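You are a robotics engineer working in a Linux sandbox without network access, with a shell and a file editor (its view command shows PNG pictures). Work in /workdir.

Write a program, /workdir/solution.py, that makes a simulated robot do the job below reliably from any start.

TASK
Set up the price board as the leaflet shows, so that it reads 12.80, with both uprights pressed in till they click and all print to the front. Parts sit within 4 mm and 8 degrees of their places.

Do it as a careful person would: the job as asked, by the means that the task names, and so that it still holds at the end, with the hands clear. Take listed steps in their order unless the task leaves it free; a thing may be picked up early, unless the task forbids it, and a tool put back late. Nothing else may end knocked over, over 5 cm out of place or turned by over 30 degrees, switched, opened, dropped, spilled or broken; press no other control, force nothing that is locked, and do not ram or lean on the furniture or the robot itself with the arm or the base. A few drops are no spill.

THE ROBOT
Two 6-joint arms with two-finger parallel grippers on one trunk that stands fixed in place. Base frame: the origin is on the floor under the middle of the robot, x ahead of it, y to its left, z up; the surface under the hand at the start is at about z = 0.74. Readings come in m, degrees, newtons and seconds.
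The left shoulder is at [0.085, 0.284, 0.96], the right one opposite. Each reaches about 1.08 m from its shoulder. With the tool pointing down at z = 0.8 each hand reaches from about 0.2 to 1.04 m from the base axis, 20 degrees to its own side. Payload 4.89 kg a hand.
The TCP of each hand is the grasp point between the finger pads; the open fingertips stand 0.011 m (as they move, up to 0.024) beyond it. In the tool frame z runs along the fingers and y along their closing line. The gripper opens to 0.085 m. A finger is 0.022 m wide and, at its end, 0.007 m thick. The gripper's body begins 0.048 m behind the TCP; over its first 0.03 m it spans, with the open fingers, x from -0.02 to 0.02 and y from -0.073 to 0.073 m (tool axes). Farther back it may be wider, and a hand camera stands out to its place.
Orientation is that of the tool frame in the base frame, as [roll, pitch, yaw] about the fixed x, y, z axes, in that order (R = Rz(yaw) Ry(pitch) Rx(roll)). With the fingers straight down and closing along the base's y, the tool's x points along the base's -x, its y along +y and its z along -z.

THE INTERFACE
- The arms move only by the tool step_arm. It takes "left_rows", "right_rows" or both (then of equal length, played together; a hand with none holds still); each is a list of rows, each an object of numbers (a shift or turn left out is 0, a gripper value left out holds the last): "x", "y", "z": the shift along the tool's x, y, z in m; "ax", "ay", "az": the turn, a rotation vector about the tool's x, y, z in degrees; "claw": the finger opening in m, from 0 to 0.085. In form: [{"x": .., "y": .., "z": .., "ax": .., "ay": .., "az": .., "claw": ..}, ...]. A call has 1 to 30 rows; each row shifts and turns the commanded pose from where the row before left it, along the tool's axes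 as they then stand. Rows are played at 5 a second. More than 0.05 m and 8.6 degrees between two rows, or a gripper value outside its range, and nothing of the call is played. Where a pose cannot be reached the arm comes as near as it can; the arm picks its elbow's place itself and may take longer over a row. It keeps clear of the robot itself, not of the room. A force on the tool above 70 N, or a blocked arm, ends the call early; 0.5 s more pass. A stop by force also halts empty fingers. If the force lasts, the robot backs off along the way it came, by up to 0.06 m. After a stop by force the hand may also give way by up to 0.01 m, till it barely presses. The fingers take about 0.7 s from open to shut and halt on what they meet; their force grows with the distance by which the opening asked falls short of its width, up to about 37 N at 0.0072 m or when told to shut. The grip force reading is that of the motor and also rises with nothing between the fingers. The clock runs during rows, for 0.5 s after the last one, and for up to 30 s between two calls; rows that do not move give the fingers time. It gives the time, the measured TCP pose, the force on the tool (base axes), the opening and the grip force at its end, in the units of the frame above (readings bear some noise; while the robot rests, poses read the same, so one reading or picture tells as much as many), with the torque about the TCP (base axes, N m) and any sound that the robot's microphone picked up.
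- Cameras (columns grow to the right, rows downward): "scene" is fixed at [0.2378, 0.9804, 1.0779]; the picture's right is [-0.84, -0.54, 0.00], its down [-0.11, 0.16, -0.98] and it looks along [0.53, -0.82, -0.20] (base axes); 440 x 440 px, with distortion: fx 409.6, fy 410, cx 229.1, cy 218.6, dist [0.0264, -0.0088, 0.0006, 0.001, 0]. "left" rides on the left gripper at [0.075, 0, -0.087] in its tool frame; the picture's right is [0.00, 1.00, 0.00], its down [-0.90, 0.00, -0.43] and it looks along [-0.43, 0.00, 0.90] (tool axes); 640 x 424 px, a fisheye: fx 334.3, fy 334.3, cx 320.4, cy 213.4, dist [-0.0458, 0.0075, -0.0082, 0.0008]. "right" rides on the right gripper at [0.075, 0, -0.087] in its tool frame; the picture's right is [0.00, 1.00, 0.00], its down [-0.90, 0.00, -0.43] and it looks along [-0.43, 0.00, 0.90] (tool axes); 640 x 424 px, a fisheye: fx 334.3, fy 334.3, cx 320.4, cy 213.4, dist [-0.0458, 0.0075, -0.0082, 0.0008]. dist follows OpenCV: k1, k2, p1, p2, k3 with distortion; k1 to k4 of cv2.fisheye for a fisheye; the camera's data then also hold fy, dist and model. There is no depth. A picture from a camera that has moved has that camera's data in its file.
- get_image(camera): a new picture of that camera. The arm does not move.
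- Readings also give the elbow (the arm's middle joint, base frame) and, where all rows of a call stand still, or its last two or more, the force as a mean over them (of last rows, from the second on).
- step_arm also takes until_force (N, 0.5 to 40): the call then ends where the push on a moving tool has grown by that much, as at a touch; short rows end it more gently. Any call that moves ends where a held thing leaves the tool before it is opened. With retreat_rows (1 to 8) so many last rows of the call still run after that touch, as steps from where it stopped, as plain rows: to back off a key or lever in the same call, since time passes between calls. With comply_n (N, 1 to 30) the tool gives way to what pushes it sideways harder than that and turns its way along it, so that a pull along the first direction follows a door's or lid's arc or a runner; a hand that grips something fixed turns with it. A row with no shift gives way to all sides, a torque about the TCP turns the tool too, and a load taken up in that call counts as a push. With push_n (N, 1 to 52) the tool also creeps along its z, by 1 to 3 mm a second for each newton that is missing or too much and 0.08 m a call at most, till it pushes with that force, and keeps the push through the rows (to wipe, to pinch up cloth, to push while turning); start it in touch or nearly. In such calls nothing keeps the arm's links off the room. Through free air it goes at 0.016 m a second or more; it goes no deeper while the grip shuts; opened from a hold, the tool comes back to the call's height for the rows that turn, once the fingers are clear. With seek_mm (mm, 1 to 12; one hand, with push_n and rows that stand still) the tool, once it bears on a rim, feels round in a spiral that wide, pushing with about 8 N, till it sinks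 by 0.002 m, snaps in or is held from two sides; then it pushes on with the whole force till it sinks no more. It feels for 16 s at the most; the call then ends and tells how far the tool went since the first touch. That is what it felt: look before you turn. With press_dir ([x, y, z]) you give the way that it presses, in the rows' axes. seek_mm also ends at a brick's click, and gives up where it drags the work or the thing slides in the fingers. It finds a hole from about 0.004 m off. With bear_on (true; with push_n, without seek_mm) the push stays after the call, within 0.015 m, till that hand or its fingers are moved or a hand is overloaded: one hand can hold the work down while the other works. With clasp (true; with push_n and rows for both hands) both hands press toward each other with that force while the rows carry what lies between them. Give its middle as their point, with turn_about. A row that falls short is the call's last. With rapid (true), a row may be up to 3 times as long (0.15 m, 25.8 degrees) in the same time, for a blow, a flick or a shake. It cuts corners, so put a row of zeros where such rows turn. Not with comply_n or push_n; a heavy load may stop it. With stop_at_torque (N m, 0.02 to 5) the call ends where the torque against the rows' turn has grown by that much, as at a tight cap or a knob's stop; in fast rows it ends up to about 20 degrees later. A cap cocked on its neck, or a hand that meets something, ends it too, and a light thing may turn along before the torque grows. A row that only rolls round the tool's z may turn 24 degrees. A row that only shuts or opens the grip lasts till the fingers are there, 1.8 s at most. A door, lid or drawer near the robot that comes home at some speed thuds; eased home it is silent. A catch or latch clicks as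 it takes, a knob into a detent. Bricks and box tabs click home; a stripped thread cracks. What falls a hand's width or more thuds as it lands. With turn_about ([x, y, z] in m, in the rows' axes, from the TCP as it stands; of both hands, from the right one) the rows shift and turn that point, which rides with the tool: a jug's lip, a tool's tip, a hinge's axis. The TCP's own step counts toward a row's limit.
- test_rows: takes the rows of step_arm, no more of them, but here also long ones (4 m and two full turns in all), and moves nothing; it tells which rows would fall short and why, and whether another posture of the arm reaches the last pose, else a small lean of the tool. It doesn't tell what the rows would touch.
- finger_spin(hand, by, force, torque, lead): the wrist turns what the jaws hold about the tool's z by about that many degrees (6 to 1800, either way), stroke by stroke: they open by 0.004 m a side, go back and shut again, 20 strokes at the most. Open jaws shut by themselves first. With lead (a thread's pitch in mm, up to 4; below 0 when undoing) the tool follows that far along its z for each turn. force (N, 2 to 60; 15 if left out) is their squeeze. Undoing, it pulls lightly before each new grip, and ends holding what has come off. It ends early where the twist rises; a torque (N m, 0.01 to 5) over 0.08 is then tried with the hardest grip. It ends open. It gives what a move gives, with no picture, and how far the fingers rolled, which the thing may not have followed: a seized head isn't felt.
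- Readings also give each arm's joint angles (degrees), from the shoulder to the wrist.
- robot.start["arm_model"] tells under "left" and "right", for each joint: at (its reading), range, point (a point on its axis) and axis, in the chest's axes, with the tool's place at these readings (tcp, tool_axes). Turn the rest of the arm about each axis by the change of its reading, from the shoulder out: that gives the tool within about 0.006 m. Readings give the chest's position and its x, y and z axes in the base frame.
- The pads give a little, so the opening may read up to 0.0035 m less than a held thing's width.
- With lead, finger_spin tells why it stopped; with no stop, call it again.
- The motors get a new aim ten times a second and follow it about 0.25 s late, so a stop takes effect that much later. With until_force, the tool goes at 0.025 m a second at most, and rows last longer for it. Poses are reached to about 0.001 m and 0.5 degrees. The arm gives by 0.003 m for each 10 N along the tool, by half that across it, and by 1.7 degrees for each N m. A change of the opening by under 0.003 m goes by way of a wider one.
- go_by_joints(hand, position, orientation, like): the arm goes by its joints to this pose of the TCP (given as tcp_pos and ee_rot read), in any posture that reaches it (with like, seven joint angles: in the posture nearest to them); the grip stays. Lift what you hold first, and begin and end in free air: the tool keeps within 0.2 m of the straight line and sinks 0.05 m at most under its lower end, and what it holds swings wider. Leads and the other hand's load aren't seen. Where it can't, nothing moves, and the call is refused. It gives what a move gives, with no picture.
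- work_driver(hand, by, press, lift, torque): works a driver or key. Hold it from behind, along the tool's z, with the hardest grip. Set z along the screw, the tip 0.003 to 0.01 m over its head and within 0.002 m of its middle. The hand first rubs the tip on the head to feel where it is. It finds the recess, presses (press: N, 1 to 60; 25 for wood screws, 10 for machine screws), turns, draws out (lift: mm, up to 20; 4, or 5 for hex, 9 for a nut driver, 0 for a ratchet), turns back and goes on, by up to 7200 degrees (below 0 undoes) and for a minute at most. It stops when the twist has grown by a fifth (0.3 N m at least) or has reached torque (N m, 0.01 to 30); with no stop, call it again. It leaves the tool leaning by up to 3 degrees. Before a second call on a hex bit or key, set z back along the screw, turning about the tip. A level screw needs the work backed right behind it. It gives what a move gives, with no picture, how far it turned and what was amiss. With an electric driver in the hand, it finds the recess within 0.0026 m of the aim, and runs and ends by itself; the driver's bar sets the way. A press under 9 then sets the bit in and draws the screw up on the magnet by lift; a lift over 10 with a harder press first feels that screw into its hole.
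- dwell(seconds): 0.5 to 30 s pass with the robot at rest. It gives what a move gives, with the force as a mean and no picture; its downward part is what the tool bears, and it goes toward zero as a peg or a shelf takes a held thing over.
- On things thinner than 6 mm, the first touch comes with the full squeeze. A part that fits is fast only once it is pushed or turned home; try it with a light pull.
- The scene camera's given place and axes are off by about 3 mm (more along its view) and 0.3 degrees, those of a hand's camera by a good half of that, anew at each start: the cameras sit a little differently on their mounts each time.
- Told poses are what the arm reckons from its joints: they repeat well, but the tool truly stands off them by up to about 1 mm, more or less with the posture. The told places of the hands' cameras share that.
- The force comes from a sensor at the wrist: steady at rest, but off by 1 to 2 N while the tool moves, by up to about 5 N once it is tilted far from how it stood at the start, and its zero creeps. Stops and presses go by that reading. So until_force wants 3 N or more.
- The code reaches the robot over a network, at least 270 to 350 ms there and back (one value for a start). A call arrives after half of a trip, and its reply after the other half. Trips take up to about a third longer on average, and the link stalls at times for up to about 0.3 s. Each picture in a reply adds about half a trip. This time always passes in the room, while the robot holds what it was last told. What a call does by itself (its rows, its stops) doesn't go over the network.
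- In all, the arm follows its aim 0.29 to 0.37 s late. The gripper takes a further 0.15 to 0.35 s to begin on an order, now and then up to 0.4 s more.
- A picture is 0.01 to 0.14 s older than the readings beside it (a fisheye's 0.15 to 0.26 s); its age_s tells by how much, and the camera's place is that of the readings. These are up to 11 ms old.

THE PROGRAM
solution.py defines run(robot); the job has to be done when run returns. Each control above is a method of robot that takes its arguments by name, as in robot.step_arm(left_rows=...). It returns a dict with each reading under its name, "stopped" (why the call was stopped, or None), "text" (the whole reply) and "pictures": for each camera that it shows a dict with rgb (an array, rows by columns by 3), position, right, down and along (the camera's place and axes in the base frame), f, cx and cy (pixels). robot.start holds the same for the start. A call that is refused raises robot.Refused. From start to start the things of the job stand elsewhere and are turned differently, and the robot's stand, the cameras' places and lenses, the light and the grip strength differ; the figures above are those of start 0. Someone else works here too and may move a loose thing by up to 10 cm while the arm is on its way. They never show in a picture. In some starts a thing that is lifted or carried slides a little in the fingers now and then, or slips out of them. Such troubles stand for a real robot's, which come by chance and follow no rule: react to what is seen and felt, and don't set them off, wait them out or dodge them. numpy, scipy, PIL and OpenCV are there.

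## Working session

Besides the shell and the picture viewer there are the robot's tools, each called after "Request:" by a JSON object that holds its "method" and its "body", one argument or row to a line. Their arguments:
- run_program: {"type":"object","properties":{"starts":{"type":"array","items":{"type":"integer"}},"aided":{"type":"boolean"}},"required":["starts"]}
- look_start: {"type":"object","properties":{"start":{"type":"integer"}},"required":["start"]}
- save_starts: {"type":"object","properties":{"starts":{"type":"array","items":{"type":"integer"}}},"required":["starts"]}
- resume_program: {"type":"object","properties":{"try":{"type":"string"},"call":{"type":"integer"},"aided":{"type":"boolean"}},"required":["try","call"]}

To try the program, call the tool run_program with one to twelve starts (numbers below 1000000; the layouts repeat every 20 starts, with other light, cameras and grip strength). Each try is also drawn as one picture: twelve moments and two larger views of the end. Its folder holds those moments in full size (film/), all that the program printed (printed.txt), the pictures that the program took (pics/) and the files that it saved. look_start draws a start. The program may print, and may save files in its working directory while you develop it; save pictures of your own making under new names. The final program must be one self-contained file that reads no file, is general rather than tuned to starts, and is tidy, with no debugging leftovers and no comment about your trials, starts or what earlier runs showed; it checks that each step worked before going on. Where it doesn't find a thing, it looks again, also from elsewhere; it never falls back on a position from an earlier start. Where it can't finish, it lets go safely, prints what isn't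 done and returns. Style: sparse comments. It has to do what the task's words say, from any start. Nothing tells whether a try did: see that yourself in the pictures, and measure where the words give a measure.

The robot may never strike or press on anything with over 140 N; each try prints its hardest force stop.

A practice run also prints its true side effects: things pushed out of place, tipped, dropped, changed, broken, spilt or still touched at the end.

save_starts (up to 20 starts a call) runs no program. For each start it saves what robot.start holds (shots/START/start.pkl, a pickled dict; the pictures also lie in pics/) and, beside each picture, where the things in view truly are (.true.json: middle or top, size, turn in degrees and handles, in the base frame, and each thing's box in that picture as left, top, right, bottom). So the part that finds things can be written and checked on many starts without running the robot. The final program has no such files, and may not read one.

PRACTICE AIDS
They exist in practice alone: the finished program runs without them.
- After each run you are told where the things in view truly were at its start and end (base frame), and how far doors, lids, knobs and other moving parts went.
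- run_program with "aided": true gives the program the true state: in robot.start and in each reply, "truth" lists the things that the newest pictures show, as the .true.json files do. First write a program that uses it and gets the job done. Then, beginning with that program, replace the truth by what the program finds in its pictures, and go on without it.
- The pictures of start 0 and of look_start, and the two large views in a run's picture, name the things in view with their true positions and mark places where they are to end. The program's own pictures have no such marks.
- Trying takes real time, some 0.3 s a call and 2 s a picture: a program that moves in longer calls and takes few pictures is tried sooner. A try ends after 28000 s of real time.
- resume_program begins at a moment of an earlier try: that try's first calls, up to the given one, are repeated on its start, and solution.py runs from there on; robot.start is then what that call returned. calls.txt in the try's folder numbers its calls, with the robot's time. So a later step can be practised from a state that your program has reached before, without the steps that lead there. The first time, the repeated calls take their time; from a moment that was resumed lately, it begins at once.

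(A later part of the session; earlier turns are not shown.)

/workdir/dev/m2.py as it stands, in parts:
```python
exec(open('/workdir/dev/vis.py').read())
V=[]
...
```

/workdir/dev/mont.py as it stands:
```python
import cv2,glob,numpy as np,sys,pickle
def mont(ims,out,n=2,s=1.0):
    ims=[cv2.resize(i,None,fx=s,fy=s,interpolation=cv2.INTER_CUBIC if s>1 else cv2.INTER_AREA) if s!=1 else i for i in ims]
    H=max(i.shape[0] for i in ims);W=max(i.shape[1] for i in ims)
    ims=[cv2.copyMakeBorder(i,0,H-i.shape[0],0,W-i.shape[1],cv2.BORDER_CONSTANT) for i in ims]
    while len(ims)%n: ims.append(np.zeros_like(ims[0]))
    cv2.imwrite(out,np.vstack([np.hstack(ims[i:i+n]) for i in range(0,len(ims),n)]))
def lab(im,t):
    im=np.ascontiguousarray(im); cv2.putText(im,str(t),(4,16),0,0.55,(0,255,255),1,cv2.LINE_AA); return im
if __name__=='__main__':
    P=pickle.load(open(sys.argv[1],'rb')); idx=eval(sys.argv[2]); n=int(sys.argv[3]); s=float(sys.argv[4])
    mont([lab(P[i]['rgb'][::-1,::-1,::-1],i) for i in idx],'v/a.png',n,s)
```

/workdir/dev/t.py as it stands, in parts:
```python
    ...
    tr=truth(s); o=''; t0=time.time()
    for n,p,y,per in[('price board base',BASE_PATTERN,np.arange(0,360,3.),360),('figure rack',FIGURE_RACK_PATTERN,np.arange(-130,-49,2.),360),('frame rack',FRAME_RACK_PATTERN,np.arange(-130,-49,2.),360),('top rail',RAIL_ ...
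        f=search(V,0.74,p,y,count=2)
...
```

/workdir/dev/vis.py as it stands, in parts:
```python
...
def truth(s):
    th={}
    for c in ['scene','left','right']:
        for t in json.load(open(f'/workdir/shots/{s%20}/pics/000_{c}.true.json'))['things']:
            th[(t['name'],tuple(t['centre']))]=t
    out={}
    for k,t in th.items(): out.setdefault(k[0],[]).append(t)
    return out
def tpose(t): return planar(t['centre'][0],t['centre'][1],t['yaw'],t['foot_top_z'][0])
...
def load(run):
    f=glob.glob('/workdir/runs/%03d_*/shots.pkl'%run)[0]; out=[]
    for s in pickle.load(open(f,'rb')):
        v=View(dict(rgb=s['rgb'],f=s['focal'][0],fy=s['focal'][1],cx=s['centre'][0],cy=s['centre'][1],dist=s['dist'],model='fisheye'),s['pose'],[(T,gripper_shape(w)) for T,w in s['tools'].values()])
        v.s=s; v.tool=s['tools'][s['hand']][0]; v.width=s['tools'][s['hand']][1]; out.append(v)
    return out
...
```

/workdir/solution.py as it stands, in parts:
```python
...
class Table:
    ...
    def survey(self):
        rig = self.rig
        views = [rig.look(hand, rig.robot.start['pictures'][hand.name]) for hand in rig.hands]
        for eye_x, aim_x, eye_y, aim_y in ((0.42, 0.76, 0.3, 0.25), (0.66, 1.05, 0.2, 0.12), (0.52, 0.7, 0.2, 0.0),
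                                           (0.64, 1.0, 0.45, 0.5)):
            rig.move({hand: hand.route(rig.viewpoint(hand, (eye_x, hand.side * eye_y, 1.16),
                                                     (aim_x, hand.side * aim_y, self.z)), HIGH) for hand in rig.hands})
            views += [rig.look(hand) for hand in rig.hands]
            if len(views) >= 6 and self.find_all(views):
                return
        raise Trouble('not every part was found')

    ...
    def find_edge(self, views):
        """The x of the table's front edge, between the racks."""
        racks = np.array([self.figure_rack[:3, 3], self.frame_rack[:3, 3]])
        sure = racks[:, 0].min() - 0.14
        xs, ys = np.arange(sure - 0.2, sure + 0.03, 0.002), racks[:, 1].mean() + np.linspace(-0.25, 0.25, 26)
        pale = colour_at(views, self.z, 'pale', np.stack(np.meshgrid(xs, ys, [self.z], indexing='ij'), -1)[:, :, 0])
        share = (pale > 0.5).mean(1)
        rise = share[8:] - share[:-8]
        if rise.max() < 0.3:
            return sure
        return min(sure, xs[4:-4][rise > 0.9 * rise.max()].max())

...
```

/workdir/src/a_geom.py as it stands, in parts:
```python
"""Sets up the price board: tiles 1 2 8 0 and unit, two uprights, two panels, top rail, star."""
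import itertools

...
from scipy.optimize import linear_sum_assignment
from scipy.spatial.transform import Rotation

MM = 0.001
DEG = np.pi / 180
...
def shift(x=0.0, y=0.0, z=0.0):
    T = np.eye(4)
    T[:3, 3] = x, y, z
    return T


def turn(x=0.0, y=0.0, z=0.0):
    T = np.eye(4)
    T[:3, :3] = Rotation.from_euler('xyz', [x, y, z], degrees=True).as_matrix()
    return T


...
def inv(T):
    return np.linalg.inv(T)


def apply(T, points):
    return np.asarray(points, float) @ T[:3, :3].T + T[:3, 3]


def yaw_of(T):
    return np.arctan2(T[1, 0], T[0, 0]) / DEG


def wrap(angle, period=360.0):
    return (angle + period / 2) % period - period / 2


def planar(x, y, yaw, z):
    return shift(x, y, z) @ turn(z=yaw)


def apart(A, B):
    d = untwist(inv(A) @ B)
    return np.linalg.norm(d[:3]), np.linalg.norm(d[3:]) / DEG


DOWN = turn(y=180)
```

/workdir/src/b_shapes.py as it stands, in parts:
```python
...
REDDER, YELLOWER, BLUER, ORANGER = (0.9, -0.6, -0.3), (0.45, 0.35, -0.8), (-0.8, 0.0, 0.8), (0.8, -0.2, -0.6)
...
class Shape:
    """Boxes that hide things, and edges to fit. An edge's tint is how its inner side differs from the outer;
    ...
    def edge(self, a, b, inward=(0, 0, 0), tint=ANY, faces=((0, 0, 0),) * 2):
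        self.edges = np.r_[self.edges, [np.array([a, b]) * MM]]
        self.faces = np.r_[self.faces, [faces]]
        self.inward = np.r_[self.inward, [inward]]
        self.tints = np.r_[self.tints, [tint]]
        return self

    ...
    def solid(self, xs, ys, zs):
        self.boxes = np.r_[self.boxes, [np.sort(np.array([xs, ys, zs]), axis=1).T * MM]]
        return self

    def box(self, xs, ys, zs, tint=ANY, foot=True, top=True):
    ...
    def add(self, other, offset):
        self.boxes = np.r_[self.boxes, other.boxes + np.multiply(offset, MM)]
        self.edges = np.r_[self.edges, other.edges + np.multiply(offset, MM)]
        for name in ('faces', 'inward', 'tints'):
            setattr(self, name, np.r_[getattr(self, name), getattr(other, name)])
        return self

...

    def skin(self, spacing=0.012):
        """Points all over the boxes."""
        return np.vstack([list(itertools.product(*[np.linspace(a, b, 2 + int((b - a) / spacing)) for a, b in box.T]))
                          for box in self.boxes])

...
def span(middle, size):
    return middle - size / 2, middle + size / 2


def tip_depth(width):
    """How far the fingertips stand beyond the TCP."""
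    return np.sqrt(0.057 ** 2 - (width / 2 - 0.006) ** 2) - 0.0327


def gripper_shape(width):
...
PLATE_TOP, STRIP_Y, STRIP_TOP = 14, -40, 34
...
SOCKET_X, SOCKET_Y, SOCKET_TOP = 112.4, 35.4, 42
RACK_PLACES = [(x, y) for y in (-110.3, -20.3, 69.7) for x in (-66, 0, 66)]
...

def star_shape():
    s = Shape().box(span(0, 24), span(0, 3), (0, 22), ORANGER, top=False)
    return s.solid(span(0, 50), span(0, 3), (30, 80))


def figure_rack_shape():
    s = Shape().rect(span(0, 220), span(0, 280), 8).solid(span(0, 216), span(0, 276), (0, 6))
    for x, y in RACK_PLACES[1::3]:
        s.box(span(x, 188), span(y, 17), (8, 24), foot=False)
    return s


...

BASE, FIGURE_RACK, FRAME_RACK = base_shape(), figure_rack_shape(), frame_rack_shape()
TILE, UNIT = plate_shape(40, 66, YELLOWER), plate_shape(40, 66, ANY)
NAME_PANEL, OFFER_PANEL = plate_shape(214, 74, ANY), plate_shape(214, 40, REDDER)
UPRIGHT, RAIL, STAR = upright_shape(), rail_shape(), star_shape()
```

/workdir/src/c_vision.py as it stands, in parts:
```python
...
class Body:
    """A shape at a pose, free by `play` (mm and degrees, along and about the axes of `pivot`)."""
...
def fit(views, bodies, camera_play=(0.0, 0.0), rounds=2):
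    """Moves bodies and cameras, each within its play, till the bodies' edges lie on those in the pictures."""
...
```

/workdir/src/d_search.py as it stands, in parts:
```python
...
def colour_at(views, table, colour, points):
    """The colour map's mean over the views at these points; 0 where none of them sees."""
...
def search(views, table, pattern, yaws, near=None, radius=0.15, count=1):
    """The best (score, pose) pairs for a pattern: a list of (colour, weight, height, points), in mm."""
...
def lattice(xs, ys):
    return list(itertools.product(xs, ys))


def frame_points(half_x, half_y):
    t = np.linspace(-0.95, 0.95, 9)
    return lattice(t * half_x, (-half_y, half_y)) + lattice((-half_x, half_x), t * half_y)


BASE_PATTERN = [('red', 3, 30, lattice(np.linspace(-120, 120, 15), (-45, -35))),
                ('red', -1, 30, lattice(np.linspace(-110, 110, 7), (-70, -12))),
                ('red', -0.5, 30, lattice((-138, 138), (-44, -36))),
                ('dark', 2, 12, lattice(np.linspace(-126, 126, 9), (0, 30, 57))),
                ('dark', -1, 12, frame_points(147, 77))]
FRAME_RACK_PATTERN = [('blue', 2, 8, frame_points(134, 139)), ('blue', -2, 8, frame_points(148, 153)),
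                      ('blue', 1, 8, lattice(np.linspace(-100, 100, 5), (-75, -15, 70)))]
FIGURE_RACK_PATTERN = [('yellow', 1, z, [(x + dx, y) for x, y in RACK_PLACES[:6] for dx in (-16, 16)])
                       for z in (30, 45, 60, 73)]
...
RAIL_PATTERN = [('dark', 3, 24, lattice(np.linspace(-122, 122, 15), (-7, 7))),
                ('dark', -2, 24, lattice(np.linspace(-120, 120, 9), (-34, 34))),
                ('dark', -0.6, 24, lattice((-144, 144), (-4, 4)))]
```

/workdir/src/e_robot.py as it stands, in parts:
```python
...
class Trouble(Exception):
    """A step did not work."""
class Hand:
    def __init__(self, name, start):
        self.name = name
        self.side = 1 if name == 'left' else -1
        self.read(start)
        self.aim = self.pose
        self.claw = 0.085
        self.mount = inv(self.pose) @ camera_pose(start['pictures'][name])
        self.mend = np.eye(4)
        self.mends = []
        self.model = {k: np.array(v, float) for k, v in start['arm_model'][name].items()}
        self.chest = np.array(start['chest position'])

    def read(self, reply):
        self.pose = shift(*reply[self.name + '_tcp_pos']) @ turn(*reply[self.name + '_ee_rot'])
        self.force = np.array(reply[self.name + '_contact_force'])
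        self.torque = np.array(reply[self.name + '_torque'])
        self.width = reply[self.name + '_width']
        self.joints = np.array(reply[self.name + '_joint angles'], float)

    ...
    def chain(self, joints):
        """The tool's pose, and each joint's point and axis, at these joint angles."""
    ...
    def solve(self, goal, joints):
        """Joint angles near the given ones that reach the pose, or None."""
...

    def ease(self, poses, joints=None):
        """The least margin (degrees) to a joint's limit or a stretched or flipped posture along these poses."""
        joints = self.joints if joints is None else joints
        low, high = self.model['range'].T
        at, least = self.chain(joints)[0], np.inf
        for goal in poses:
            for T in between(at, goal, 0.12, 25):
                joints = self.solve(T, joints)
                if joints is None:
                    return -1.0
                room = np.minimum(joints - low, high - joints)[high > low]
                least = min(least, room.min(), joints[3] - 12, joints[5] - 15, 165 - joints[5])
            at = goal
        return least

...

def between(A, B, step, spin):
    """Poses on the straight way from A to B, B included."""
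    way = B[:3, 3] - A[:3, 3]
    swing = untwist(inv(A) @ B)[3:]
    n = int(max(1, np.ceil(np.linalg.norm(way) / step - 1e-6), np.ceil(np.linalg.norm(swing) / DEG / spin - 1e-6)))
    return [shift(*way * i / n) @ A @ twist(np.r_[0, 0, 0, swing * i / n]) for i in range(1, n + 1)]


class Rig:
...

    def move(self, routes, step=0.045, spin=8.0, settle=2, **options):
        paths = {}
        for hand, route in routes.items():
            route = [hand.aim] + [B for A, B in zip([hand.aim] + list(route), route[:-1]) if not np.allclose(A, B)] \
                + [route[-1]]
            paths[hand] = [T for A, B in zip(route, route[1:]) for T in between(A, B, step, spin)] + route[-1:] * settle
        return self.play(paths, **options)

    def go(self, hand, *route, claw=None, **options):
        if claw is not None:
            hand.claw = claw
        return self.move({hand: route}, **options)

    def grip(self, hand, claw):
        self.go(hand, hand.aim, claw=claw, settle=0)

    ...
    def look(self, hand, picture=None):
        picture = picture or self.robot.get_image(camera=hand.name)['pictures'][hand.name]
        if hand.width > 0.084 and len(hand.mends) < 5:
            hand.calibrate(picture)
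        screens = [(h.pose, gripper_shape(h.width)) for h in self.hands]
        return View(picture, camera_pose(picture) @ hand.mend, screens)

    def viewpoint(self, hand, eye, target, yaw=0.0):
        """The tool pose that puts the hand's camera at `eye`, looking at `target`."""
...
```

View /workdir/v/a.png

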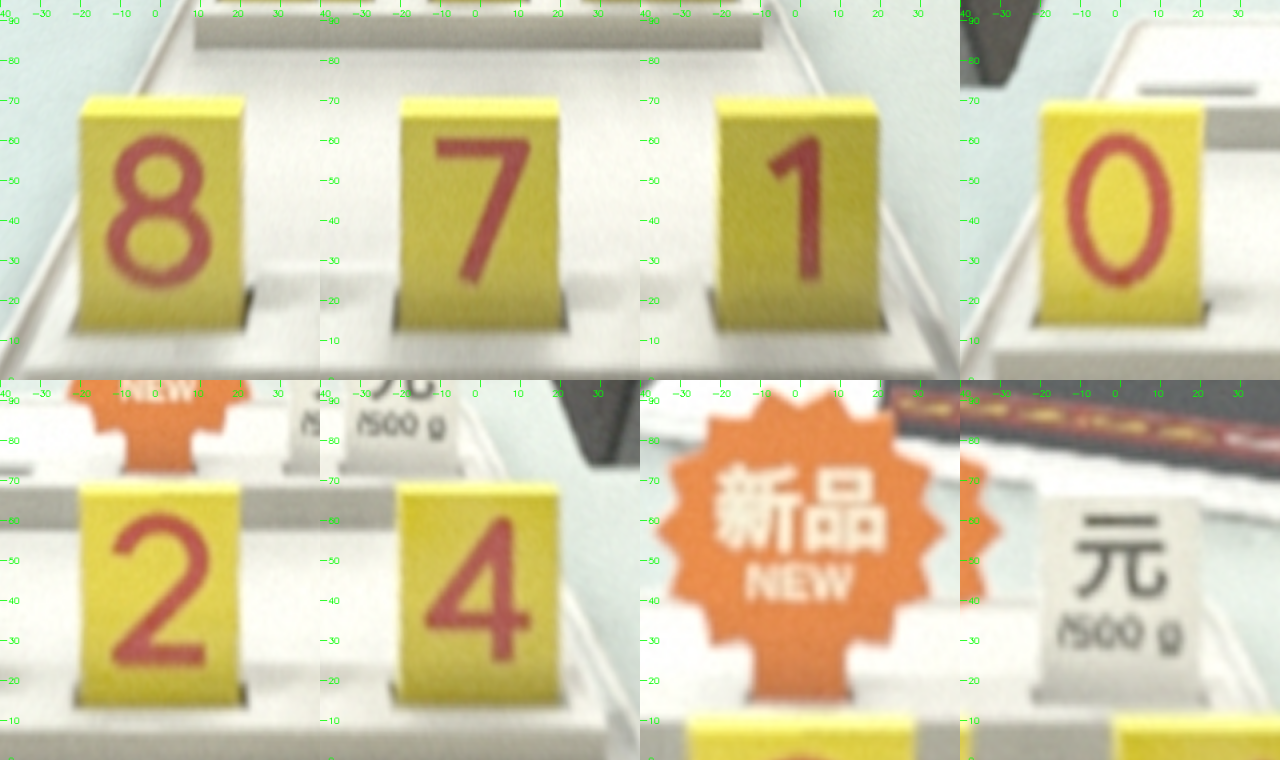

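```bash
cd /workdir; cat > /tmp/a.py <<'E'
exec(open('/workdir/dev/vis.py').read())
ims=[]
for s in range(20):
    tr=truth(s); im=np.full((330,260,3),255,np.uint8)
    P=lambda p:(int(130-p[1]*200),int(290-(p[0]-0.3)*300*2/3*1.0-60))
    im=np.full((220,320,3),255,np.uint8)
    P=lambda p:(int(160-p[1]*260),int(210-(p[0]-0.42)*260))
    line='%2d'%s
    for n,c in (('price board base',(0,0,0)),('figure rack',(0,160,160)),('frame rack',(255,0,0)),('top rail',(0,120,0))):
        if n not in tr: line+=' -'; continue
        t=tr[n][0]; T=tpose(t); hx,hy=t['size'][0]/2,t['size'][1]/2
        cv2.polylines(im,[np.array([P(apply(T,(a*hx,b*hy,0))) for a,b in ((1,1),(1,-1),(-1,-1),(-1,1))])],True,c,1,cv2.LINE_AA)
        if n.startswith('price'): cv2.line(im,P(apply(T,(-.125,-.04,0))),P(apply(T,(.125,-.04,0))),(0,0,255),3)
        line+=' | %.3f %6.3f %4.0f'%(t['centre'][0],t['centre'][1],t['yaw'])
    for y in (-.42,.42): cv2.circle(im,P((0.06,y)),int(0.92*260),(200,200,200))
    print(line); cv2.putText(im,str(s),(3,15),0,0.5,(0,0,0)); cv2.rectangle(im,(0,0),(319,219),(128,128,128)); ims.append(im)
mont(ims,'v/a.png',4)
E
python3 /tmp/a.py
```

```text
 0 | 0.795 -0.011  158 | 0.694  0.338  -90 | 0.700 -0.275  -90 | 0.592 -0.275  -90
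 1 | 0.765 -0.013  -28 | 0.754  0.289  -98 | 0.789 -0.330  -83 | 0.682 -0.343  -83
 2 | 0.855 -0.025  173 | 0.793  0.354  -87 | 0.808 -0.272  -88 | 0.634 -0.266   86
 3 | 0.837  0.035 -140 | 0.792  0.330  -85 - | 0.714 -0.304  -82
 4 | 0.935  0.018  169 | 0.671  0.339  -90 | 0.718 -0.255 -101 | 0.612 -0.235 -101
 5 | 0.611  0.126 -177 | 0.641  0.334  -94 | 0.652 -0.275  -92 | 0.544 -0.271  -92
 6 | 0.990 -0.069  -10 | 0.784  0.290  -80 | 0.800 -0.325  -90 | 0.658  0.015  -69
 7 | 0.698  0.023    8 | 0.759  0.286  -89 | 0.786 -0.328  -88 | 0.702 -0.133   10
 8 | 0.802  0.097  -82 | 0.802  0.387  -98 | 0.800 -0.225  -90 | 0.692 -0.225  -90
 9 | 0.739  0.023  150 | 0.714  0.330  -89 | 0.734 -0.269  -89 | 0.626 -0.271  -89
10 | 0.797  0.086    4 | 0.734  0.385  -82 | 0.790 -0.231  -84 | 0.683 -0.242  -84
11 | 0.674 -0.015  -40 | 0.684  0.286  -92 - | 0.528 -0.421  -94
12 | 0.659 -0.029  151 | 0.644  0.293  -93 | 0.675 -0.337  -86 | 0.567 -0.344  -86
13 | 0.856 -0.179 -177 | 0.699  0.191  -86 | 0.724 -0.430  -87 | 0.534 -0.454   92
14 | 0.866  0.043 -169 | 0.647  0.387  -88 | 0.651 -0.222  -90 | 0.543 -0.221  -90
15 | 1.002 -0.106  164 | 0.789  0.252  -89 | 0.797 -0.393  -80 | 0.690 -0.412  -80
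16 | 0.717  0.022    2 | 0.680  0.352  -89 | 0.705 -0.273  -91 | 0.960 -0.241  -69
17 | 0.790  0.042  106 | 0.808  0.353  -86 | 0.800 -0.275  -90 | 1.059 -0.189  -97
18 | 0.780 -0.108  105 | 0.703  0.201  -77 | 0.700 -0.425  -90 | 0.592 -0.425  -90
19 | 0.743  0.063    2 | 0.738  0.285  -84 | 0.764 -0.330  -89 | 0.577 -0.276  -93
```

View /workdir/v/a.png

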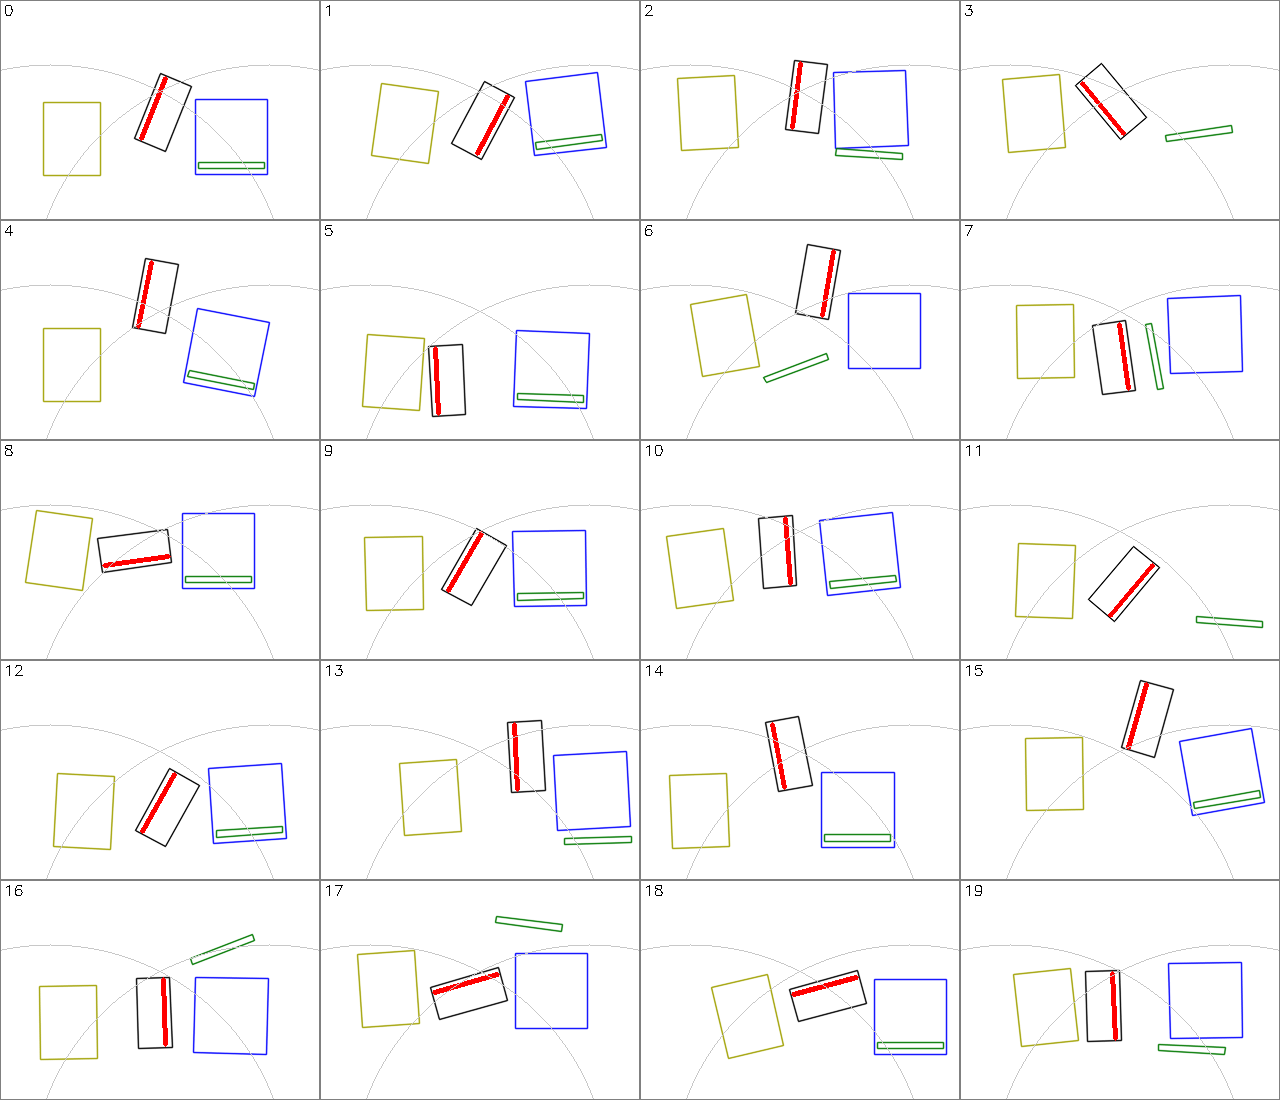

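```bash
cd /workdir; python3 - <<'E'
import pickle,numpy as np
s=pickle.load(open('shots/0/start.pkl','rb'))
for k,v in s['arm_model']['left'].items(): print(k,np.round(np.array(v),3).tolist())
E
cat runs/005_start8/calls.txt | head -20; nproc
```

```text
at [-10.35, 15.7, 0.0, 90.46, 106.22, 89.96, -10.35]
range [[-170.0, 170.0], [-95.0, 112.0], [0.0, 0.0], [2.0, 164.0], [-66.0, 273.0], [-170.0, 170.0], [-175.0, 175.0]]
point [[0.06, 0.42, 0.0], [0.085, 0.284, 0.0], [0.085, 0.284, 0.0], [0.174, 0.434, 0.409], [0.545, 0.501, 0.3], [0.568, 0.376, 0.3], [0.666, 0.394, 0.2]]
axis [[0.0, 0.0, -1.0], [-0.18, 0.984, 0.0], [0.0, 0.0, 0.0], [-0.18, 0.984, 0.0], [0.18, -0.984, 0.0], [0.984, 0.18, 0.001], [-0.001, 0.0, 1.0]]
1 2.3 s step_arm
2 6.4 s step_arm
3 6.8 s get_image
4 9.4 s step_arm
5 10.9 s dwell
6 12.4 s step_arm
7 13.9 s dwell
8 14.2 s get_image
9 16.6 s step_arm
10 18.0 s dwell
11 19.2 s step_arm
12 20.7 s dwell
13 21.9 s step_arm
14 23.3 s dwell
15 24.5 s step_arm
16 26.0 s dwell
17 27.2 s step_arm
18 28.7 s dwell
19 29.8 s step_arm
20 31.3 s dwell
2Traceback (most recent call last):
    return bound(*args, **kwds)
numpy._core._exceptions._UFuncOutputCastingError: Cannot cast ufunc 'multiply' output from dtype('float64') to dtype('bool') with casting rule 'same_kind'

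During handling of the above exception, another exception occurred:

Traceback (most recent call last):
  File "<stdin>", line 3, in <module>
numpy._core._exceptions._UFuncOutputCastingError: Cannot cast ufunc 'multiply' output from dtype('float64') to dtype('bool') with casting rule 'same_kind'
```

```bash
cd /workdir; python3 - <<'E'
import re
s=open('src/e_robot.py').read()
a=s.index("    def ease(self"); b=s.index("def between(")
s=s[:a]+'''    def follow(self, poses, joints=None, step=0.12):
        """The (pose, joint angles) along these poses; None if the arm would near a limit, stretch or flip."""
        joints = self.joints if joints is None else joints
        low, high = self.model['range'].T
        last, states = self.chain(joints)[0], []
        for goal in poses:
            for T in between(last, goal, step, 20):
                joints = self.solve(T, joints)
                if joints is None or np.minimum(joints - low, high - joints)[high > low].min() < 4 \\
                        or joints[3] < 14 or not 15 < joints[5] < 165:
                    return None
                states.append((T, joints))
            last = goal
        return states

    def reaches(self, pose):
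        """The joint angles for this pose in the arm's usual posture, or None."""
        states = self.follow([shift(0.6, 0.3 * self.side, 1.0) @ DOWN, pose], self.model['at'], 0.25)
        return states and states[-1][1]

    def wrist(self, joints):
        """Points along the forearm and the wrist."""
        tool, points, _ = self.chain(joints)
        corners = [points[3], points[4], points[5], apply(tool, (0, 0, -0.24))]
        return np.vstack([np.linspace(a, b, n) for a, b, n in zip(corners, corners[1:], (8, 4, 3))])


'''+s[b:]
a=s.index("    def move(self"); b=s.index("    def go(self")
s=s[:a]+'''    def move(self, routes, step=0.045, spin=8.0, settle=2, **options):
        paths = {}
        for hand, route in routes.items():
            legs = [between(A, B, step, spin) + [B] for A, B in zip([hand.aim] + list(route), route)
                    if not np.allclose(A, B)]
            paths[hand] = sum(legs, [])[:-1] + [route[-1]] * (settle if legs else max(settle, 1))
        return self.play(paths, **options)

'''+s[b:]
s=s.replace('''        self.go(hand, hand.aim, claw=claw, settle=0)''','''        self.go(hand, hand.aim, claw=claw, settle=1)''')
s=s.replace('''        self.chest = np.array(start['chest position'])
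''','''        self.chest = np.array(start['chest position'])
''')
open('src/e_robot.py','w').write(s)

s=open('src/b_shapes.py').read()
a=s.index("def star_shape"); b=s.index("def figure_rack_shape")
s=s[:a]+'''def star_shape():
    s = Shape().box(span(0, 24), span(0, 3), (0, 24), ORANGER, top=False).solid(span(0, 48), span(0, 3), (30, 82))
    rim = [np.array([r * np.cos(k * np.pi / 14), 0, r * np.sin(k * np.pi / 14)])
           for k, r in zip(range(-4, 19), itertools.cycle((35.5, 30)))]
    for a, b in zip(rim, rim[1:]):
        inward = np.cross((0, -1, 0), b - a)
        s.edge(a + (0, 0, 56), b + (0, 0, 56), inward / np.linalg.norm(inward), ORANGER)
    return s


'''+s[b:]
s=s.replace("def skin(self, spacing=0.012):","def skin(self, spacing=0.018):")
s=s.replace('''BASE, FIGURE_RACK, FRAME_RACK =''','''def arc(x, z, radius_x, radius_z, first=0, last=360):
    return [(x + radius_x * np.cos(a), z + radius_z * np.sin(a)) for a in np.linspace(first, last, 24) * DEG]


STROKES = {'0': [arc(0, 42, 11, 17.5)],
           '1': [[(-7, 52), (3, 59), (3, 25)]],
           '2': [arc(0, 50, 10, 9.5, 165, -30) + [(-10, 26), (11, 26)]],
           '4': [[(6, 25), (6, 59), (-11, 35), (13, 35)]],
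           '7': [[(-11, 58), (11, 58), (-3, 25)]],
           '8': [arc(0, 51, 9.5, 8.5), arc(0, 34.5, 11, 10)]}

BASE, FIGURE_RACK, FRAME_RACK =''')
open('src/b_shapes.py','w').write(s)
E
cat > src/f_table.py <<'E'


# ---------------------------------------------------------------- the table and what stands on it

FACING = -90.0
ALL_YAWS, RACK_YAWS = np.arange(0, 360, 3.0), np.arange(FACING - 40, FACING + 41, 2.0)
ON_TABLE = (5, 5, 0.3, 0.05, 0.05, 2)
CAMERA_PLAY = (0.7, 0.15)
WRIST_RADIUS = 0.062
RAIL_HOME = (0, -108, 8)


def at(x=0.0, y=0.0, z=0.0):
    return shift(x * MM, y * MM, z * MM)


def flat(T):
    return np.array([T[0, 3], T[1, 3], yaw_of(T)])


class Thing:
    """Something whose pose is kept relative to what carries it: a rack, the base, a hand, or None."""

    def __init__(self, name, shape, carrier=None, offset=None):
        self.name, self.shape, self.carrier, self.offset = name, shape, carrier, offset

    @property
    def pose(self):
        return self.offset if self.carrier is None else self.carrier.pose @ self.offset

    @pose.setter
    def pose(self, pose):
        self.offset = pose if self.carrier is None else inv(self.carrier.pose) @ pose

    def pass_to(self, carrier):
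        pose, self.carrier = self.pose, carrier
        self.pose = pose


class Table:
    """Where things are, as last seen, and how to get about between them."""

    def __init__(self, rig):
        self.rig = rig
        self.z = 0.74
        self.edge = None
        self.base, self.rail = Thing('base', BASE), Thing('top rail', RAIL)
        self.figure_rack, self.frame_rack = Thing('figure rack', FIGURE_RACK), Thing('frame rack', FRAME_RACK)
        self.tiles = [Thing('figure tile', TILE, self.figure_rack, at(*place, 10)) for place in RACK_PLACES[:6]]
        self.star = Thing('star', STAR, self.figure_rack, at(*RACK_PLACES[7], 10))
        self.unit = Thing('unit tile', UNIT, self.figure_rack, at(*RACK_PLACES[8], 10))
        self.uprights = [Thing('upright', UPRIGHT, self.frame_rack, at(x, 107, 10)) for x in (-50, 50)]
        self.name_panel = Thing('name panel', NAME_PANEL, self.frame_rack, at(0, 30, 8))
        self.offer_panel = Thing('offer panel', OFFER_PANEL, self.frame_rack, at(0, -45, 8))
        self.things = [self.base, self.figure_rack, self.frame_rack, self.rail, self.star, self.unit, self.name_panel,
                       self.offer_panel] + self.tiles + self.uprights
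        self.patterns = {self.base: (BASE_PATTERN, ALL_YAWS, 0.5), self.rail: (RAIL_PATTERN, ALL_YAWS[:60], 0.5),
                         self.frame_rack: (FRAME_RACK_PATTERN, RACK_YAWS, 0.4),
                         self.figure_rack: (FIGURE_RACK_PATTERN, RACK_YAWS, 0.3)}

    def on(self, carrier):
        return [t for t in self.things if t.carrier is carrier]

    def known(self):
        return [t for t in self.things if t.offset is not None and getattr(t.carrier, 'offset', True) is not None]

    def survey(self):
        rig = self.rig
        views = [rig.look(hand, rig.robot.start['pictures'][hand.name]) for hand in rig.hands]
        for eye_x, aim_x, eye_y, aim_y in ((0.42, 0.76, 0.3, 0.25), (0.66, 1.05, 0.2, 0.12), (0.52, 0.7, 0.2, 0.0),
                                           (0.64, 1.0, 0.45, 0.5)):
            goals = {hand: rig.viewpoint(hand, (eye_x, hand.side * eye_y, 1.16), (aim_x, hand.side * aim_y, self.z))
                     for hand in rig.hands}
            rig.move({hand: [shift(z=max(1.04 - hand.aim[2, 3], 0)) @ hand.aim, goal] for hand, goal in goals.items()})
            views += [rig.look(hand) for hand in rig.hands]
            if len(views) >= 6 and all(self.find(t, views) for t in (self.base, self.frame_rack, self.figure_rack)):
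                self.edge = self.find_edge(views)
                if self.find(self.rail, views):
                    return
        raise Trouble('not every part was found')

    def find_edge(self, views):
        """The x of the table's front edge, between the racks."""
        racks = np.array([self.figure_rack.pose[:3, 3], self.frame_rack.pose[:3, 3]])
        sure = racks[:, 0].min() - 0.14
        xs, ys = np.arange(sure - 0.2, sure + 0.03, 0.002), racks[:, 1].mean() + np.linspace(-0.25, 0.25, 26)
        pale = colour_at(views, self.z, 'pale', np.stack(np.meshgrid(xs, ys, [self.z], indexing='ij'), -1)[:, :, 0])
        share = (pale > 0.5).mean(1)
        rise = share[8:] - share[:-8]
        if rise.max() < 0.3:
            return sure
        return min(sure, xs[4:-4][rise > 0.9 * rise.max()].max())

    def laden(self, thing):
        """A rack's shape with the parts that stand in it."""
        shape = Shape().add(thing.shape, (0, 0, 0))
        for part in self.on(thing) if thing is not self.base else ():
            shape.add(part.shape, part.offset[:3, 3] / MM)
        return shape

    def measure(self, views, bodies, camera_play=CAMERA_PLAY, rounds=3):
        """Fits the bodies of a {thing: body} dict; whatever else is known may hide them. Nothing is stored."""
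        racks = (self.figure_rack, self.frame_rack)
        rest = [(t.pose, t.shape) for t in self.known()
                if t not in bodies and not (t.carrier in racks and t.carrier in bodies)]
        views = [copy.copy(view) for view in views]
        for view in views:
            view.screens = view.screens + rest
        fit(views, list(bodies.values()), camera_play if len(views) > 1 else (0, 0), rounds)
        return views

    def floor(self, thing, pose):
        on_rack = thing is self.rail and np.all(np.abs(apply(inv(self.frame_rack.pose), pose[:3, 3])[:2]) < 0.14)
        return self.z + RAIL_HOME[2] * MM * on_rack

    def find(self, thing, views, near=None):
        """Searches the pictures for something that lies on the table."""
        pattern, yaws, least = self.patterns[thing]
        best, found = 0.0, None
        for score, pose in search(views, self.z, pattern, yaws, near, count=4 if thing is self.rail else 1):
            stray = thing is self.rail and (pose[0, 3] < self.edge
                                            or BASE.distance(apply(inv(self.base.pose), pose[:3, 3])) < 0.005)
            if score > least and not stray:
                pose[2, 3] = self.floor(thing, pose)
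                body = Body(self.laden(thing), pose, ON_TABLE, reach=10)
                self.measure(views, {thing: body})
                if body.match > 0.38 and score + body.match > best:
                    best, found = score + body.match, body.pose
        if found is not None:
            thing.pose = found
        return found is not None

    def confirm(self, thing, views):
        """Refines the pose of something that lies on the table, if it is still where it was."""
        body = Body(self.laden(thing), thing.pose, ON_TABLE)
        self.measure(views, {thing: body})
        if body.match > 0.55 and body.seen >= 15:
            thing.pose = body.pose
            return True
        return False

    def overlook(self, hand, point, bearings=(0,), height=0.36):
        """A picture of this point from above, or None if the hand can't get there."""
        for back, bearing in itertools.product((0.18, 0.3, 0.42), bearings):
            eye = point + turn(z=bearing)[:3, :3] @ (-back, 0, height)
            way = self.route(hand, self.rig.viewpoint(hand, eye, point, bearing))
            if way:
                self.rig.go(hand, *way)
                return self.rig.look(hand)
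        return None

    def locate(self, thing, hand):
        """Looks for the thing round where it was last seen, then from other sides and farther off."""
        views = []
        for bearing, height in ((0, 0.36), (-35, 0.36), (35, 0.36), (0, 0.46)):
            views += filter(None, [self.overlook(hand, thing.pose[:3, 3], (bearing, 0), height)])
            if views and self.find(thing, views, thing.pose[:3, 3] if len(views) < 3 else None):
                return
        raise Trouble(f'the {thing.name} was not found again')

    def room(self, hand, pose, joints, width=None, but=()):
        """How far the gripper, its load and the wrist are from the table, the things and the other arm."""
        load = self.on(hand)
        skin = [gripper_skin(round(max(hand.width, hand.claw) if width is None else width, 3))]
        points = apply(pose, np.vstack(skin + [apply(t.offset, t.shape.skin()) for t in load]))
        wrist, other = hand.wrist(joints), self.rig.other(hand)
        solids = [(t.pose, t.shape) for t in self.known() if t not in load and t not in but]
        solids.append((other.pose, gripper_shape(other.width)))
        points = np.vstack([points, wrist])
        girth = np.r_[np.zeros(len(points) - len(wrist)), np.full(len(wrist), WRIST_RADIUS)]
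        gaps = [points[:, 2] - self.z, cdist(points, other.wrist(other.joints)).min(1) - WRIST_RADIUS]
        gaps += [shape.distance(apply(inv(T), points)) for T, shape in solids
                 if cdist(points, T[None, :3, 3]).min() < 0.3]
        return (np.min(gaps, axis=0) - girth).min()

    def route(self, hand, goal):
        """The lowest clear way to the goal: up, across and down. None if there is none."""
        joints = hand.reaches(goal)
        if joints is None:
            return None
        rooms = self.room(hand, hand.aim, hand.joints), self.room(hand, goal, joints)
        if rooms[1] < 0.003:
            return None
        tight = min(0.008, *rooms) - 0.003
        low = min(hand.aim[2, 3], goal[2, 3])
        for height, flip in itertools.product(np.arange(low, max(low + 0.1, 1.2), 0.04), (False, True)):
            first, last = (shift(z=max(height - T[2, 3], 0)) @ T for T in (hand.aim, goal))
            across = [shift(*(first[:3, 3] + last[:3, 3]) / 2) @ DOWN] * flip + [last]
            joints_now = hand.joints
            for poses, need in (([first], tight), (across, 0.025), ([goal], tight)):
                states = hand.follow(poses, joints_now, 0.035)
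                if not states or any(self.room(hand, *state) < need for state in states):
                    break
                joints_now = states[-1][1]
            else:
                return [first] + across + [goal]
        return None

    def travel(self, hand, goal, claw=None):
        if claw is not None:
            hand.claw = claw
        way = self.route(hand, goal)
        if not way:
            raise Trouble(f'no clear way for the {hand.name} hand')
        return self.rig.go(hand, *way)

    def park(self, hand):
        goal = shift(0.5, 0.42 * hand.side, 1.08) @ DOWN
        if apart(hand.aim, goal)[0] > 0.02:
            self.travel(hand, goal)


@functools.lru_cache(None)
def gripper_skin(width):
    return gripper_shape(width).skin()
E
sed -i 's/^import itertools/import copy\nimport functools\nimport itertools/; s/^from scipy.spatial.transform/from scipy.spatial.distance import cdist\nfrom scipy.spatial.transform/' src/a_geom.py
cat > src/g_base.py <<'E'


# ---------------------------------------------------------------- bringing the base to the front, facing the robot

BASE_HALF = (0.135, 0.065)


def floor_gap(places, obstacles):
    """For the base at each (x, y, yaw), its distance from the nearest of the (pose, half sizes) rectangles."""
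    def outline(half):
        return np.array(frame_points(*half) + lattice(*zip(half, np.negative(half)))) @ [1, 1j]

    def distance(z, half):
        over = np.stack([np.abs(z.real), np.abs(z.imag)], -1) - half
        return (np.linalg.norm(np.maximum(over, 0), axis=-1) + np.minimum(over.max(-1), 0)).min(-1)

    places = np.asarray(places, float)
    middle, spin = places[..., :1] + 1j * places[..., 1:2], np.exp(1j * places[..., 2:] * DEG)
    least = np.full(places.shape[:-1], np.inf)
    for T, half in obstacles:
        other, other_spin = T[0, 3] + 1j * T[1, 3], np.exp(1j * yaw_of(T) * DEG)
        least = np.minimum(least, distance((middle + spin * outline(BASE_HALF) - other) / other_spin, half))
        least = np.minimum(least, distance((other + other_spin * outline(half) - middle) / spin, BASE_HALF))
    return least


class BaseMover:
    """The base is too heavy to lift by one hand, so it is dragged, and turned with the open fingers astride its strip."""

    def __init__(self, table):
        self.table, self.rig, self.base = table, table.rig, table.base
        self.x = max(table.edge + 0.08, 0.64)

    def obstacles(self, rail=True):
        t = self.table
        return [(t.figure_rack.pose, (0.11, 0.14)), (t.frame_rack.pose, (0.14, 0.145))] \
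            + [(t.rail.pose, (0.128, 0.012))] * rail

    def places(self, xs, yaw):
        ys = np.arange(self.table.frame_rack.pose[1, 3], self.table.figure_rack.pose[1, 3], 0.01)
        return np.array(list(itertools.product(xs, ys, [yaw])))

    def stand(self):
        places = self.places([self.x], FACING)
        gaps = floor_gap(places, self.obstacles(rail=False))
        return places[gaps.argmax()], gaps.max()

    def in_place(self):
        (x, y, _), gap = self.stand()
        now = flat(self.base.pose)
        return abs(wrap(now[2] - FACING)) < 6 and -0.02 < now[0] - x < 0.025 and abs(now[1] - y) < 0.03 \
            and floor_gap(now, self.obstacles()) > min(gap - 0.01, 0.018)

    def plan(self, rail=True):
        """The next move's target (x, y, yaw), and the least clearance on the whole way to the stand."""
        now, (stand, _), obstacles = flat(self.base.pose), self.stand(), self.obstacles(rail)

        def cost(gaps):
            return 20 * np.maximum(0.022 - gaps, 0) + 100 * np.maximum(0.008 - gaps, 0)

        def slide(A, B):
            A, B = np.broadcast_arrays(A, B)
            gaps = floor_gap(np.linspace(A, B, 9), obstacles)
            slack = np.maximum(0.022 - gaps[0], 0) * np.linspace(1, 0, 9).reshape((9,) + (1,) * (A.ndim - 1))
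            return (gaps + slack).min(0), np.linalg.norm((B - A)[..., :2], axis=-1)

        goal, swing, least = np.r_[stand[:2], now[2]], wrap(FACING - now[2]), np.inf
        if abs(swing) >= 6:
            spots = np.vstack([now, self.places(np.arange(self.table.edge + 0.085, 0.8, 0.02), now[2])])
            spots = spots[spots[:, 0] < 0.8]
            swings = [swing] + [swing - np.copysign(360, swing)] * (abs(swing) > 150)
            gaps = np.array([floor_gap(np.linspace(spots, spots + (0, 0, s), 19), obstacles).min(0) for s in swings])
            ways = [np.linalg.norm(spots[:, :2] - p[:2], axis=1) for p in (now, stand)]
            costs = cost(gaps) + ways[0] + ways[1] + 0.12 * (ways[0] > 0) + 0.05 * (ways[1] > 0.015)
            k, i = np.unravel_index(costs.argmin(), costs.shape)
            goal, least = spots[i], gaps[k, i]
            least = min(least, slide(np.r_[goal[:2], FACING], stand)[0])
            if ways[0][i] == 0:
                return now + (0, 0, swings[k]), least
        vias = np.vstack([goal, self.places(np.arange(self.x, now[0] + 0.03, 0.03), now[2])[::2]])
        (gap_1, way_1), (gap_2, way_2) = slide(now, vias), slide(vias, goal)
        gaps = np.minimum(gap_1, gap_2)
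        i = np.argmin(cost(gaps) + way_1 + way_2 + 0.05 * (way_2 > 0) + 9 * (way_1 < 0.008))
        return vias[i], min(least, gaps[i])

    def rail_in_the_way(self):
        return self.plan()[1] < min(self.plan(rail=False)[1], 0.02) - 0.004 \
            or floor_gap(self.stand()[0], self.obstacles()) < min(self.stand()[1], 0.02) - 0.004

    def drag_grips(self, goal):
        """(cost, tool pose in the base's frame, width) of holds on the strip and on the sockets."""
        way = apply(inv(self.base.pose), np.r_[goal[:2], self.table.z])[:2]
        way /= np.linalg.norm(way)
        holds = [(x, STRIP_Y, 0, 0.018) for x in (0, -50, 50, -105, 105)]
        holds += [(x, SOCKET_Y, yaw, width) for x in (-SOCKET_X, SOCKET_X) for yaw, width in ((0, 0.03), (90, 0.036))]
        for (x, y, yaw, width), flip, tilt in itertools.product(holds, (0, 180), (0, -15, 15, -30, 30, -42, 42)):
            tips = at(x, y, PLATE_TOP + 2.5 + 11 * abs(np.sin(tilt * DEG))) @ turn(z=yaw + flip) @ DOWN @ turn(y=tilt)
            lever = abs(x * way[1] - y * way[0])
            yield lever / 40 + (x * way[0] + y * way[1] < -60) + abs(tilt) / 40, tips @ shift(z=-tip_depth(width)), width + 0.024

    def fork_grips(self, goal):
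        side = np.sign(goal[2] - yaw_of(self.base.pose))
        for flip in (0, 180):
            yield 0, at(0, STRIP_Y, 27.5) @ turn(z=flip - 90 - 33 * side) @ DOWN, 0.085

    def choose(self, grips, goal):
        """The best hand and grip that can take the base to the goal, with the tool's poses on the way."""
        now = flat(self.base.pose)
        count = 2 + int(max(np.linalg.norm(goal[:2] - now[:2]) / 0.02, abs(goal[2] - now[2]) / 5))
        path = [planar(*place, self.table.z) for place in np.linspace(now, goal, count)]
        options = [(cost + 0.2 * (self.base.pose @ grip)[0, 0] - hand.side * (self.base.pose @ grip)[1, 3], hand, grip, claw)
                   for (cost, grip, claw), hand in itertools.product(grips, self.rig.hands)]
        for _, hand, grip, claw in sorted(options, key=lambda option: option[0]):
            poses = [shift(z=0.05) @ path[0] @ grip] + [T @ grip for T in path]
            joints = hand.reaches(poses[0])
            states = joints is not None and hand.follow(poses + [shift(z=0.05) @ poses[-1]], joints)
            if states and all(self.table.room(hand, *state, claw, but=[self.base], arms=False) > 0.002 for state in states[::2]):
                return hand, grip, claw, path
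        return None

    def step(self):
        """One drag or turn."""
        table, rig, base = self.table, self.rig, self.base
        now, goal = flat(base.pose), self.plan()[0]
        turning = abs(goal[2] - now[2]) > 1
        for share in (1, 0.6, 0.3):
            part = now + (goal - now) * share + (0, 0, np.sign(goal[2] - now[2]) * 8 * turning)
            choice = self.choose(list((self.fork_grips if turning else self.drag_grips)(part)), part)
            if choice:
                break
        else:
            raise Trouble('the base is out of reach')
        hand, grip, claw, path = choice
        table.park(rig.other(hand))
        planned = base.pose
        table.travel(hand, shift(z=0.05) @ planned @ grip, claw)
        if not table.confirm(base, [rig.look(hand)]):
            table.locate(base, hand)
        off, twisted = apart(planned, base.pose)
        if off > 0.008 or twisted > 3 or apart(hand.aim, shift(z=0.05) @ planned @ grip)[0] > 0.01:
            return
        path = [T @ inv(planned) @ base.pose for T in path]
        rig.go(hand, shift(z=0.03) @ base.pose @ grip)
        if not rig.go(hand, base.pose @ grip, until_force=6):
            if not turning:
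                rig.grip(hand, 0.0)
            rig.play({hand: [T @ grip for T in path[1:] + path[-1:] * 2]})
            if turning:
                rig.go(hand, hand.aim @ turn(z=5 * np.sign(goal[2] - now[2])))
            else:
                rig.grip(hand, claw)
            base.pose = planar(*flat(hand.pose @ inv(grip)), table.z) @ turn(z=-2 * np.sign(goal[2] - now[2]) * turning)
        rig.go(hand, shift(z=0.05) @ hand.aim)
        if not table.confirm(base, [rig.look(hand)]):
            table.locate(base, hand)
E
python3 - <<'E'
s=open('/workdir/src/f_table.py').read()
s=s.replace('''    def room(self, hand, pose, joints, width=None, but=()):''','''    def room(self, hand, pose, joints, width=None, but=(), arms=True):''')
s=s.replace('''        solids.append((other.pose, gripper_shape(other.width)))
''','''        solids += [(other.pose, gripper_shape(other.width))] * arms
''')
s=s.replace('''        gaps = [points[:, 2] - self.z, cdist(points, other.wrist(other.joints)).min(1) - WRIST_RADIUS]
''','''        gaps = [points[:, 2] - self.z] + [cdist(points, other.wrist(other.joints)).min(1) - WRIST_RADIUS] * arms
''')
open('/workdir/src/f_table.py','w').write(s)
E
cat > dev/fake.py <<'E'
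# kinematic stand-in for the robot: planning checks without running the simulator
exec(open('/workdir/dev/vis.py').read())
import time
class FakeRobot:
    def __init__(s,n): s.start=pickle.load(open(f'/workdir/shots/{n%20}/start.pkl','rb'))
def world(n):
    rig=Rig(FakeRobot(n)); t=Table(rig); tr=truth(n)
    t.base.pose=tpose(tr['price board base'][0]); t.figure_rack.pose=tpose(tr['figure rack'][0]); t.rail.pose=tpose(tr['top rail'][0])
    if 'frame rack' in tr: t.frame_rack.pose=tpose(tr['frame rack'][0])
    else:
        P=tpose(tr['name panel'][0])@at(0,-30,-8) if 'name panel' in tr else tpose(tr['offer panel'][0])@at(0,45,-8); t.frame_rack.pose=P
    t.edge=min(t.figure_rack.pose[0,3],t.frame_rack.pose[0,3])-0.2
    def play(paths,**o):
        for h,p in paths.items():
            j=h.joints
            for T in p:
                j=h.solve(T,j)
                if j is None: raise Exception('unreachable')
            h.joints=j; h.pose=h.aim=p[-1]; h.width=h.claw
            rig.rows=getattr(rig,'rows',0)+len(p)
    rig.play=play; rig.look=lambda h:None; t.confirm=lambda *a:True
    return rig,t
E
cat > /tmp/a.py <<'E'
exec(open('/workdir/dev/fake.py').read())
for n in range(20):
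    rig,t=world(n); m=BaseMover(t); t0=time.time()
    ch=m.choose
    def c2(g,goal):
        r=ch(g,goal)
        if r: print('     ',r[0].name,(r[1][:3,3]/MM).round(),'tilt %.0f'%(np.arccos(-r[1][2,2])/DEG),'j7 %.0f'%r[0].reaches(r[3][0]@r[1])[6],'->',goal,'gap %.3f'%m.plan()[1])
        return r
    m.choose=c2
    blk=m.rail_in_the_way(); print(n,flat(t.base.pose),'stand',m.stand(),blk)
    if blk: t.rail.pose=t.frame_rack.pose@at(*RAIL_HOME)
    try:
        for i in range(8):
            if m.in_place(): break
            m.step()
    except Trouble as e: print('TROUBLE',e)
    print('    steps',i,'%.1fs'%(time.time()-t0))
E
python3 /tmp/a.py
```

```text
Traceback (most recent call last):
  File "/tmp/a.py", line 10, in <module>
    blk=m.rail_in_the_way(); print(n,flat(t.base.pose),'stand',m.stand(),blk)
  File "/workdir/src/g_base.py", line 87, in rail_in_the_way
    return self.plan()[1] < min(self.plan(rail=False)[1], 0.02) - 0.004 \
           ~~~~~~~~~^^
  File "/workdir/src/g_base.py", line 71, in plan
    swings = [swing] + [swing - np.copysign(360, swing)] * (abs(swing) > 150)
                       ~~~~~~~~~~~~~~~~~~~~~~~~~~~~~~~~~~^~~~~~~~~~~~~~~~~~~~
TypeError: can't multiply sequence by non-int of type 'numpy.bool'
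```

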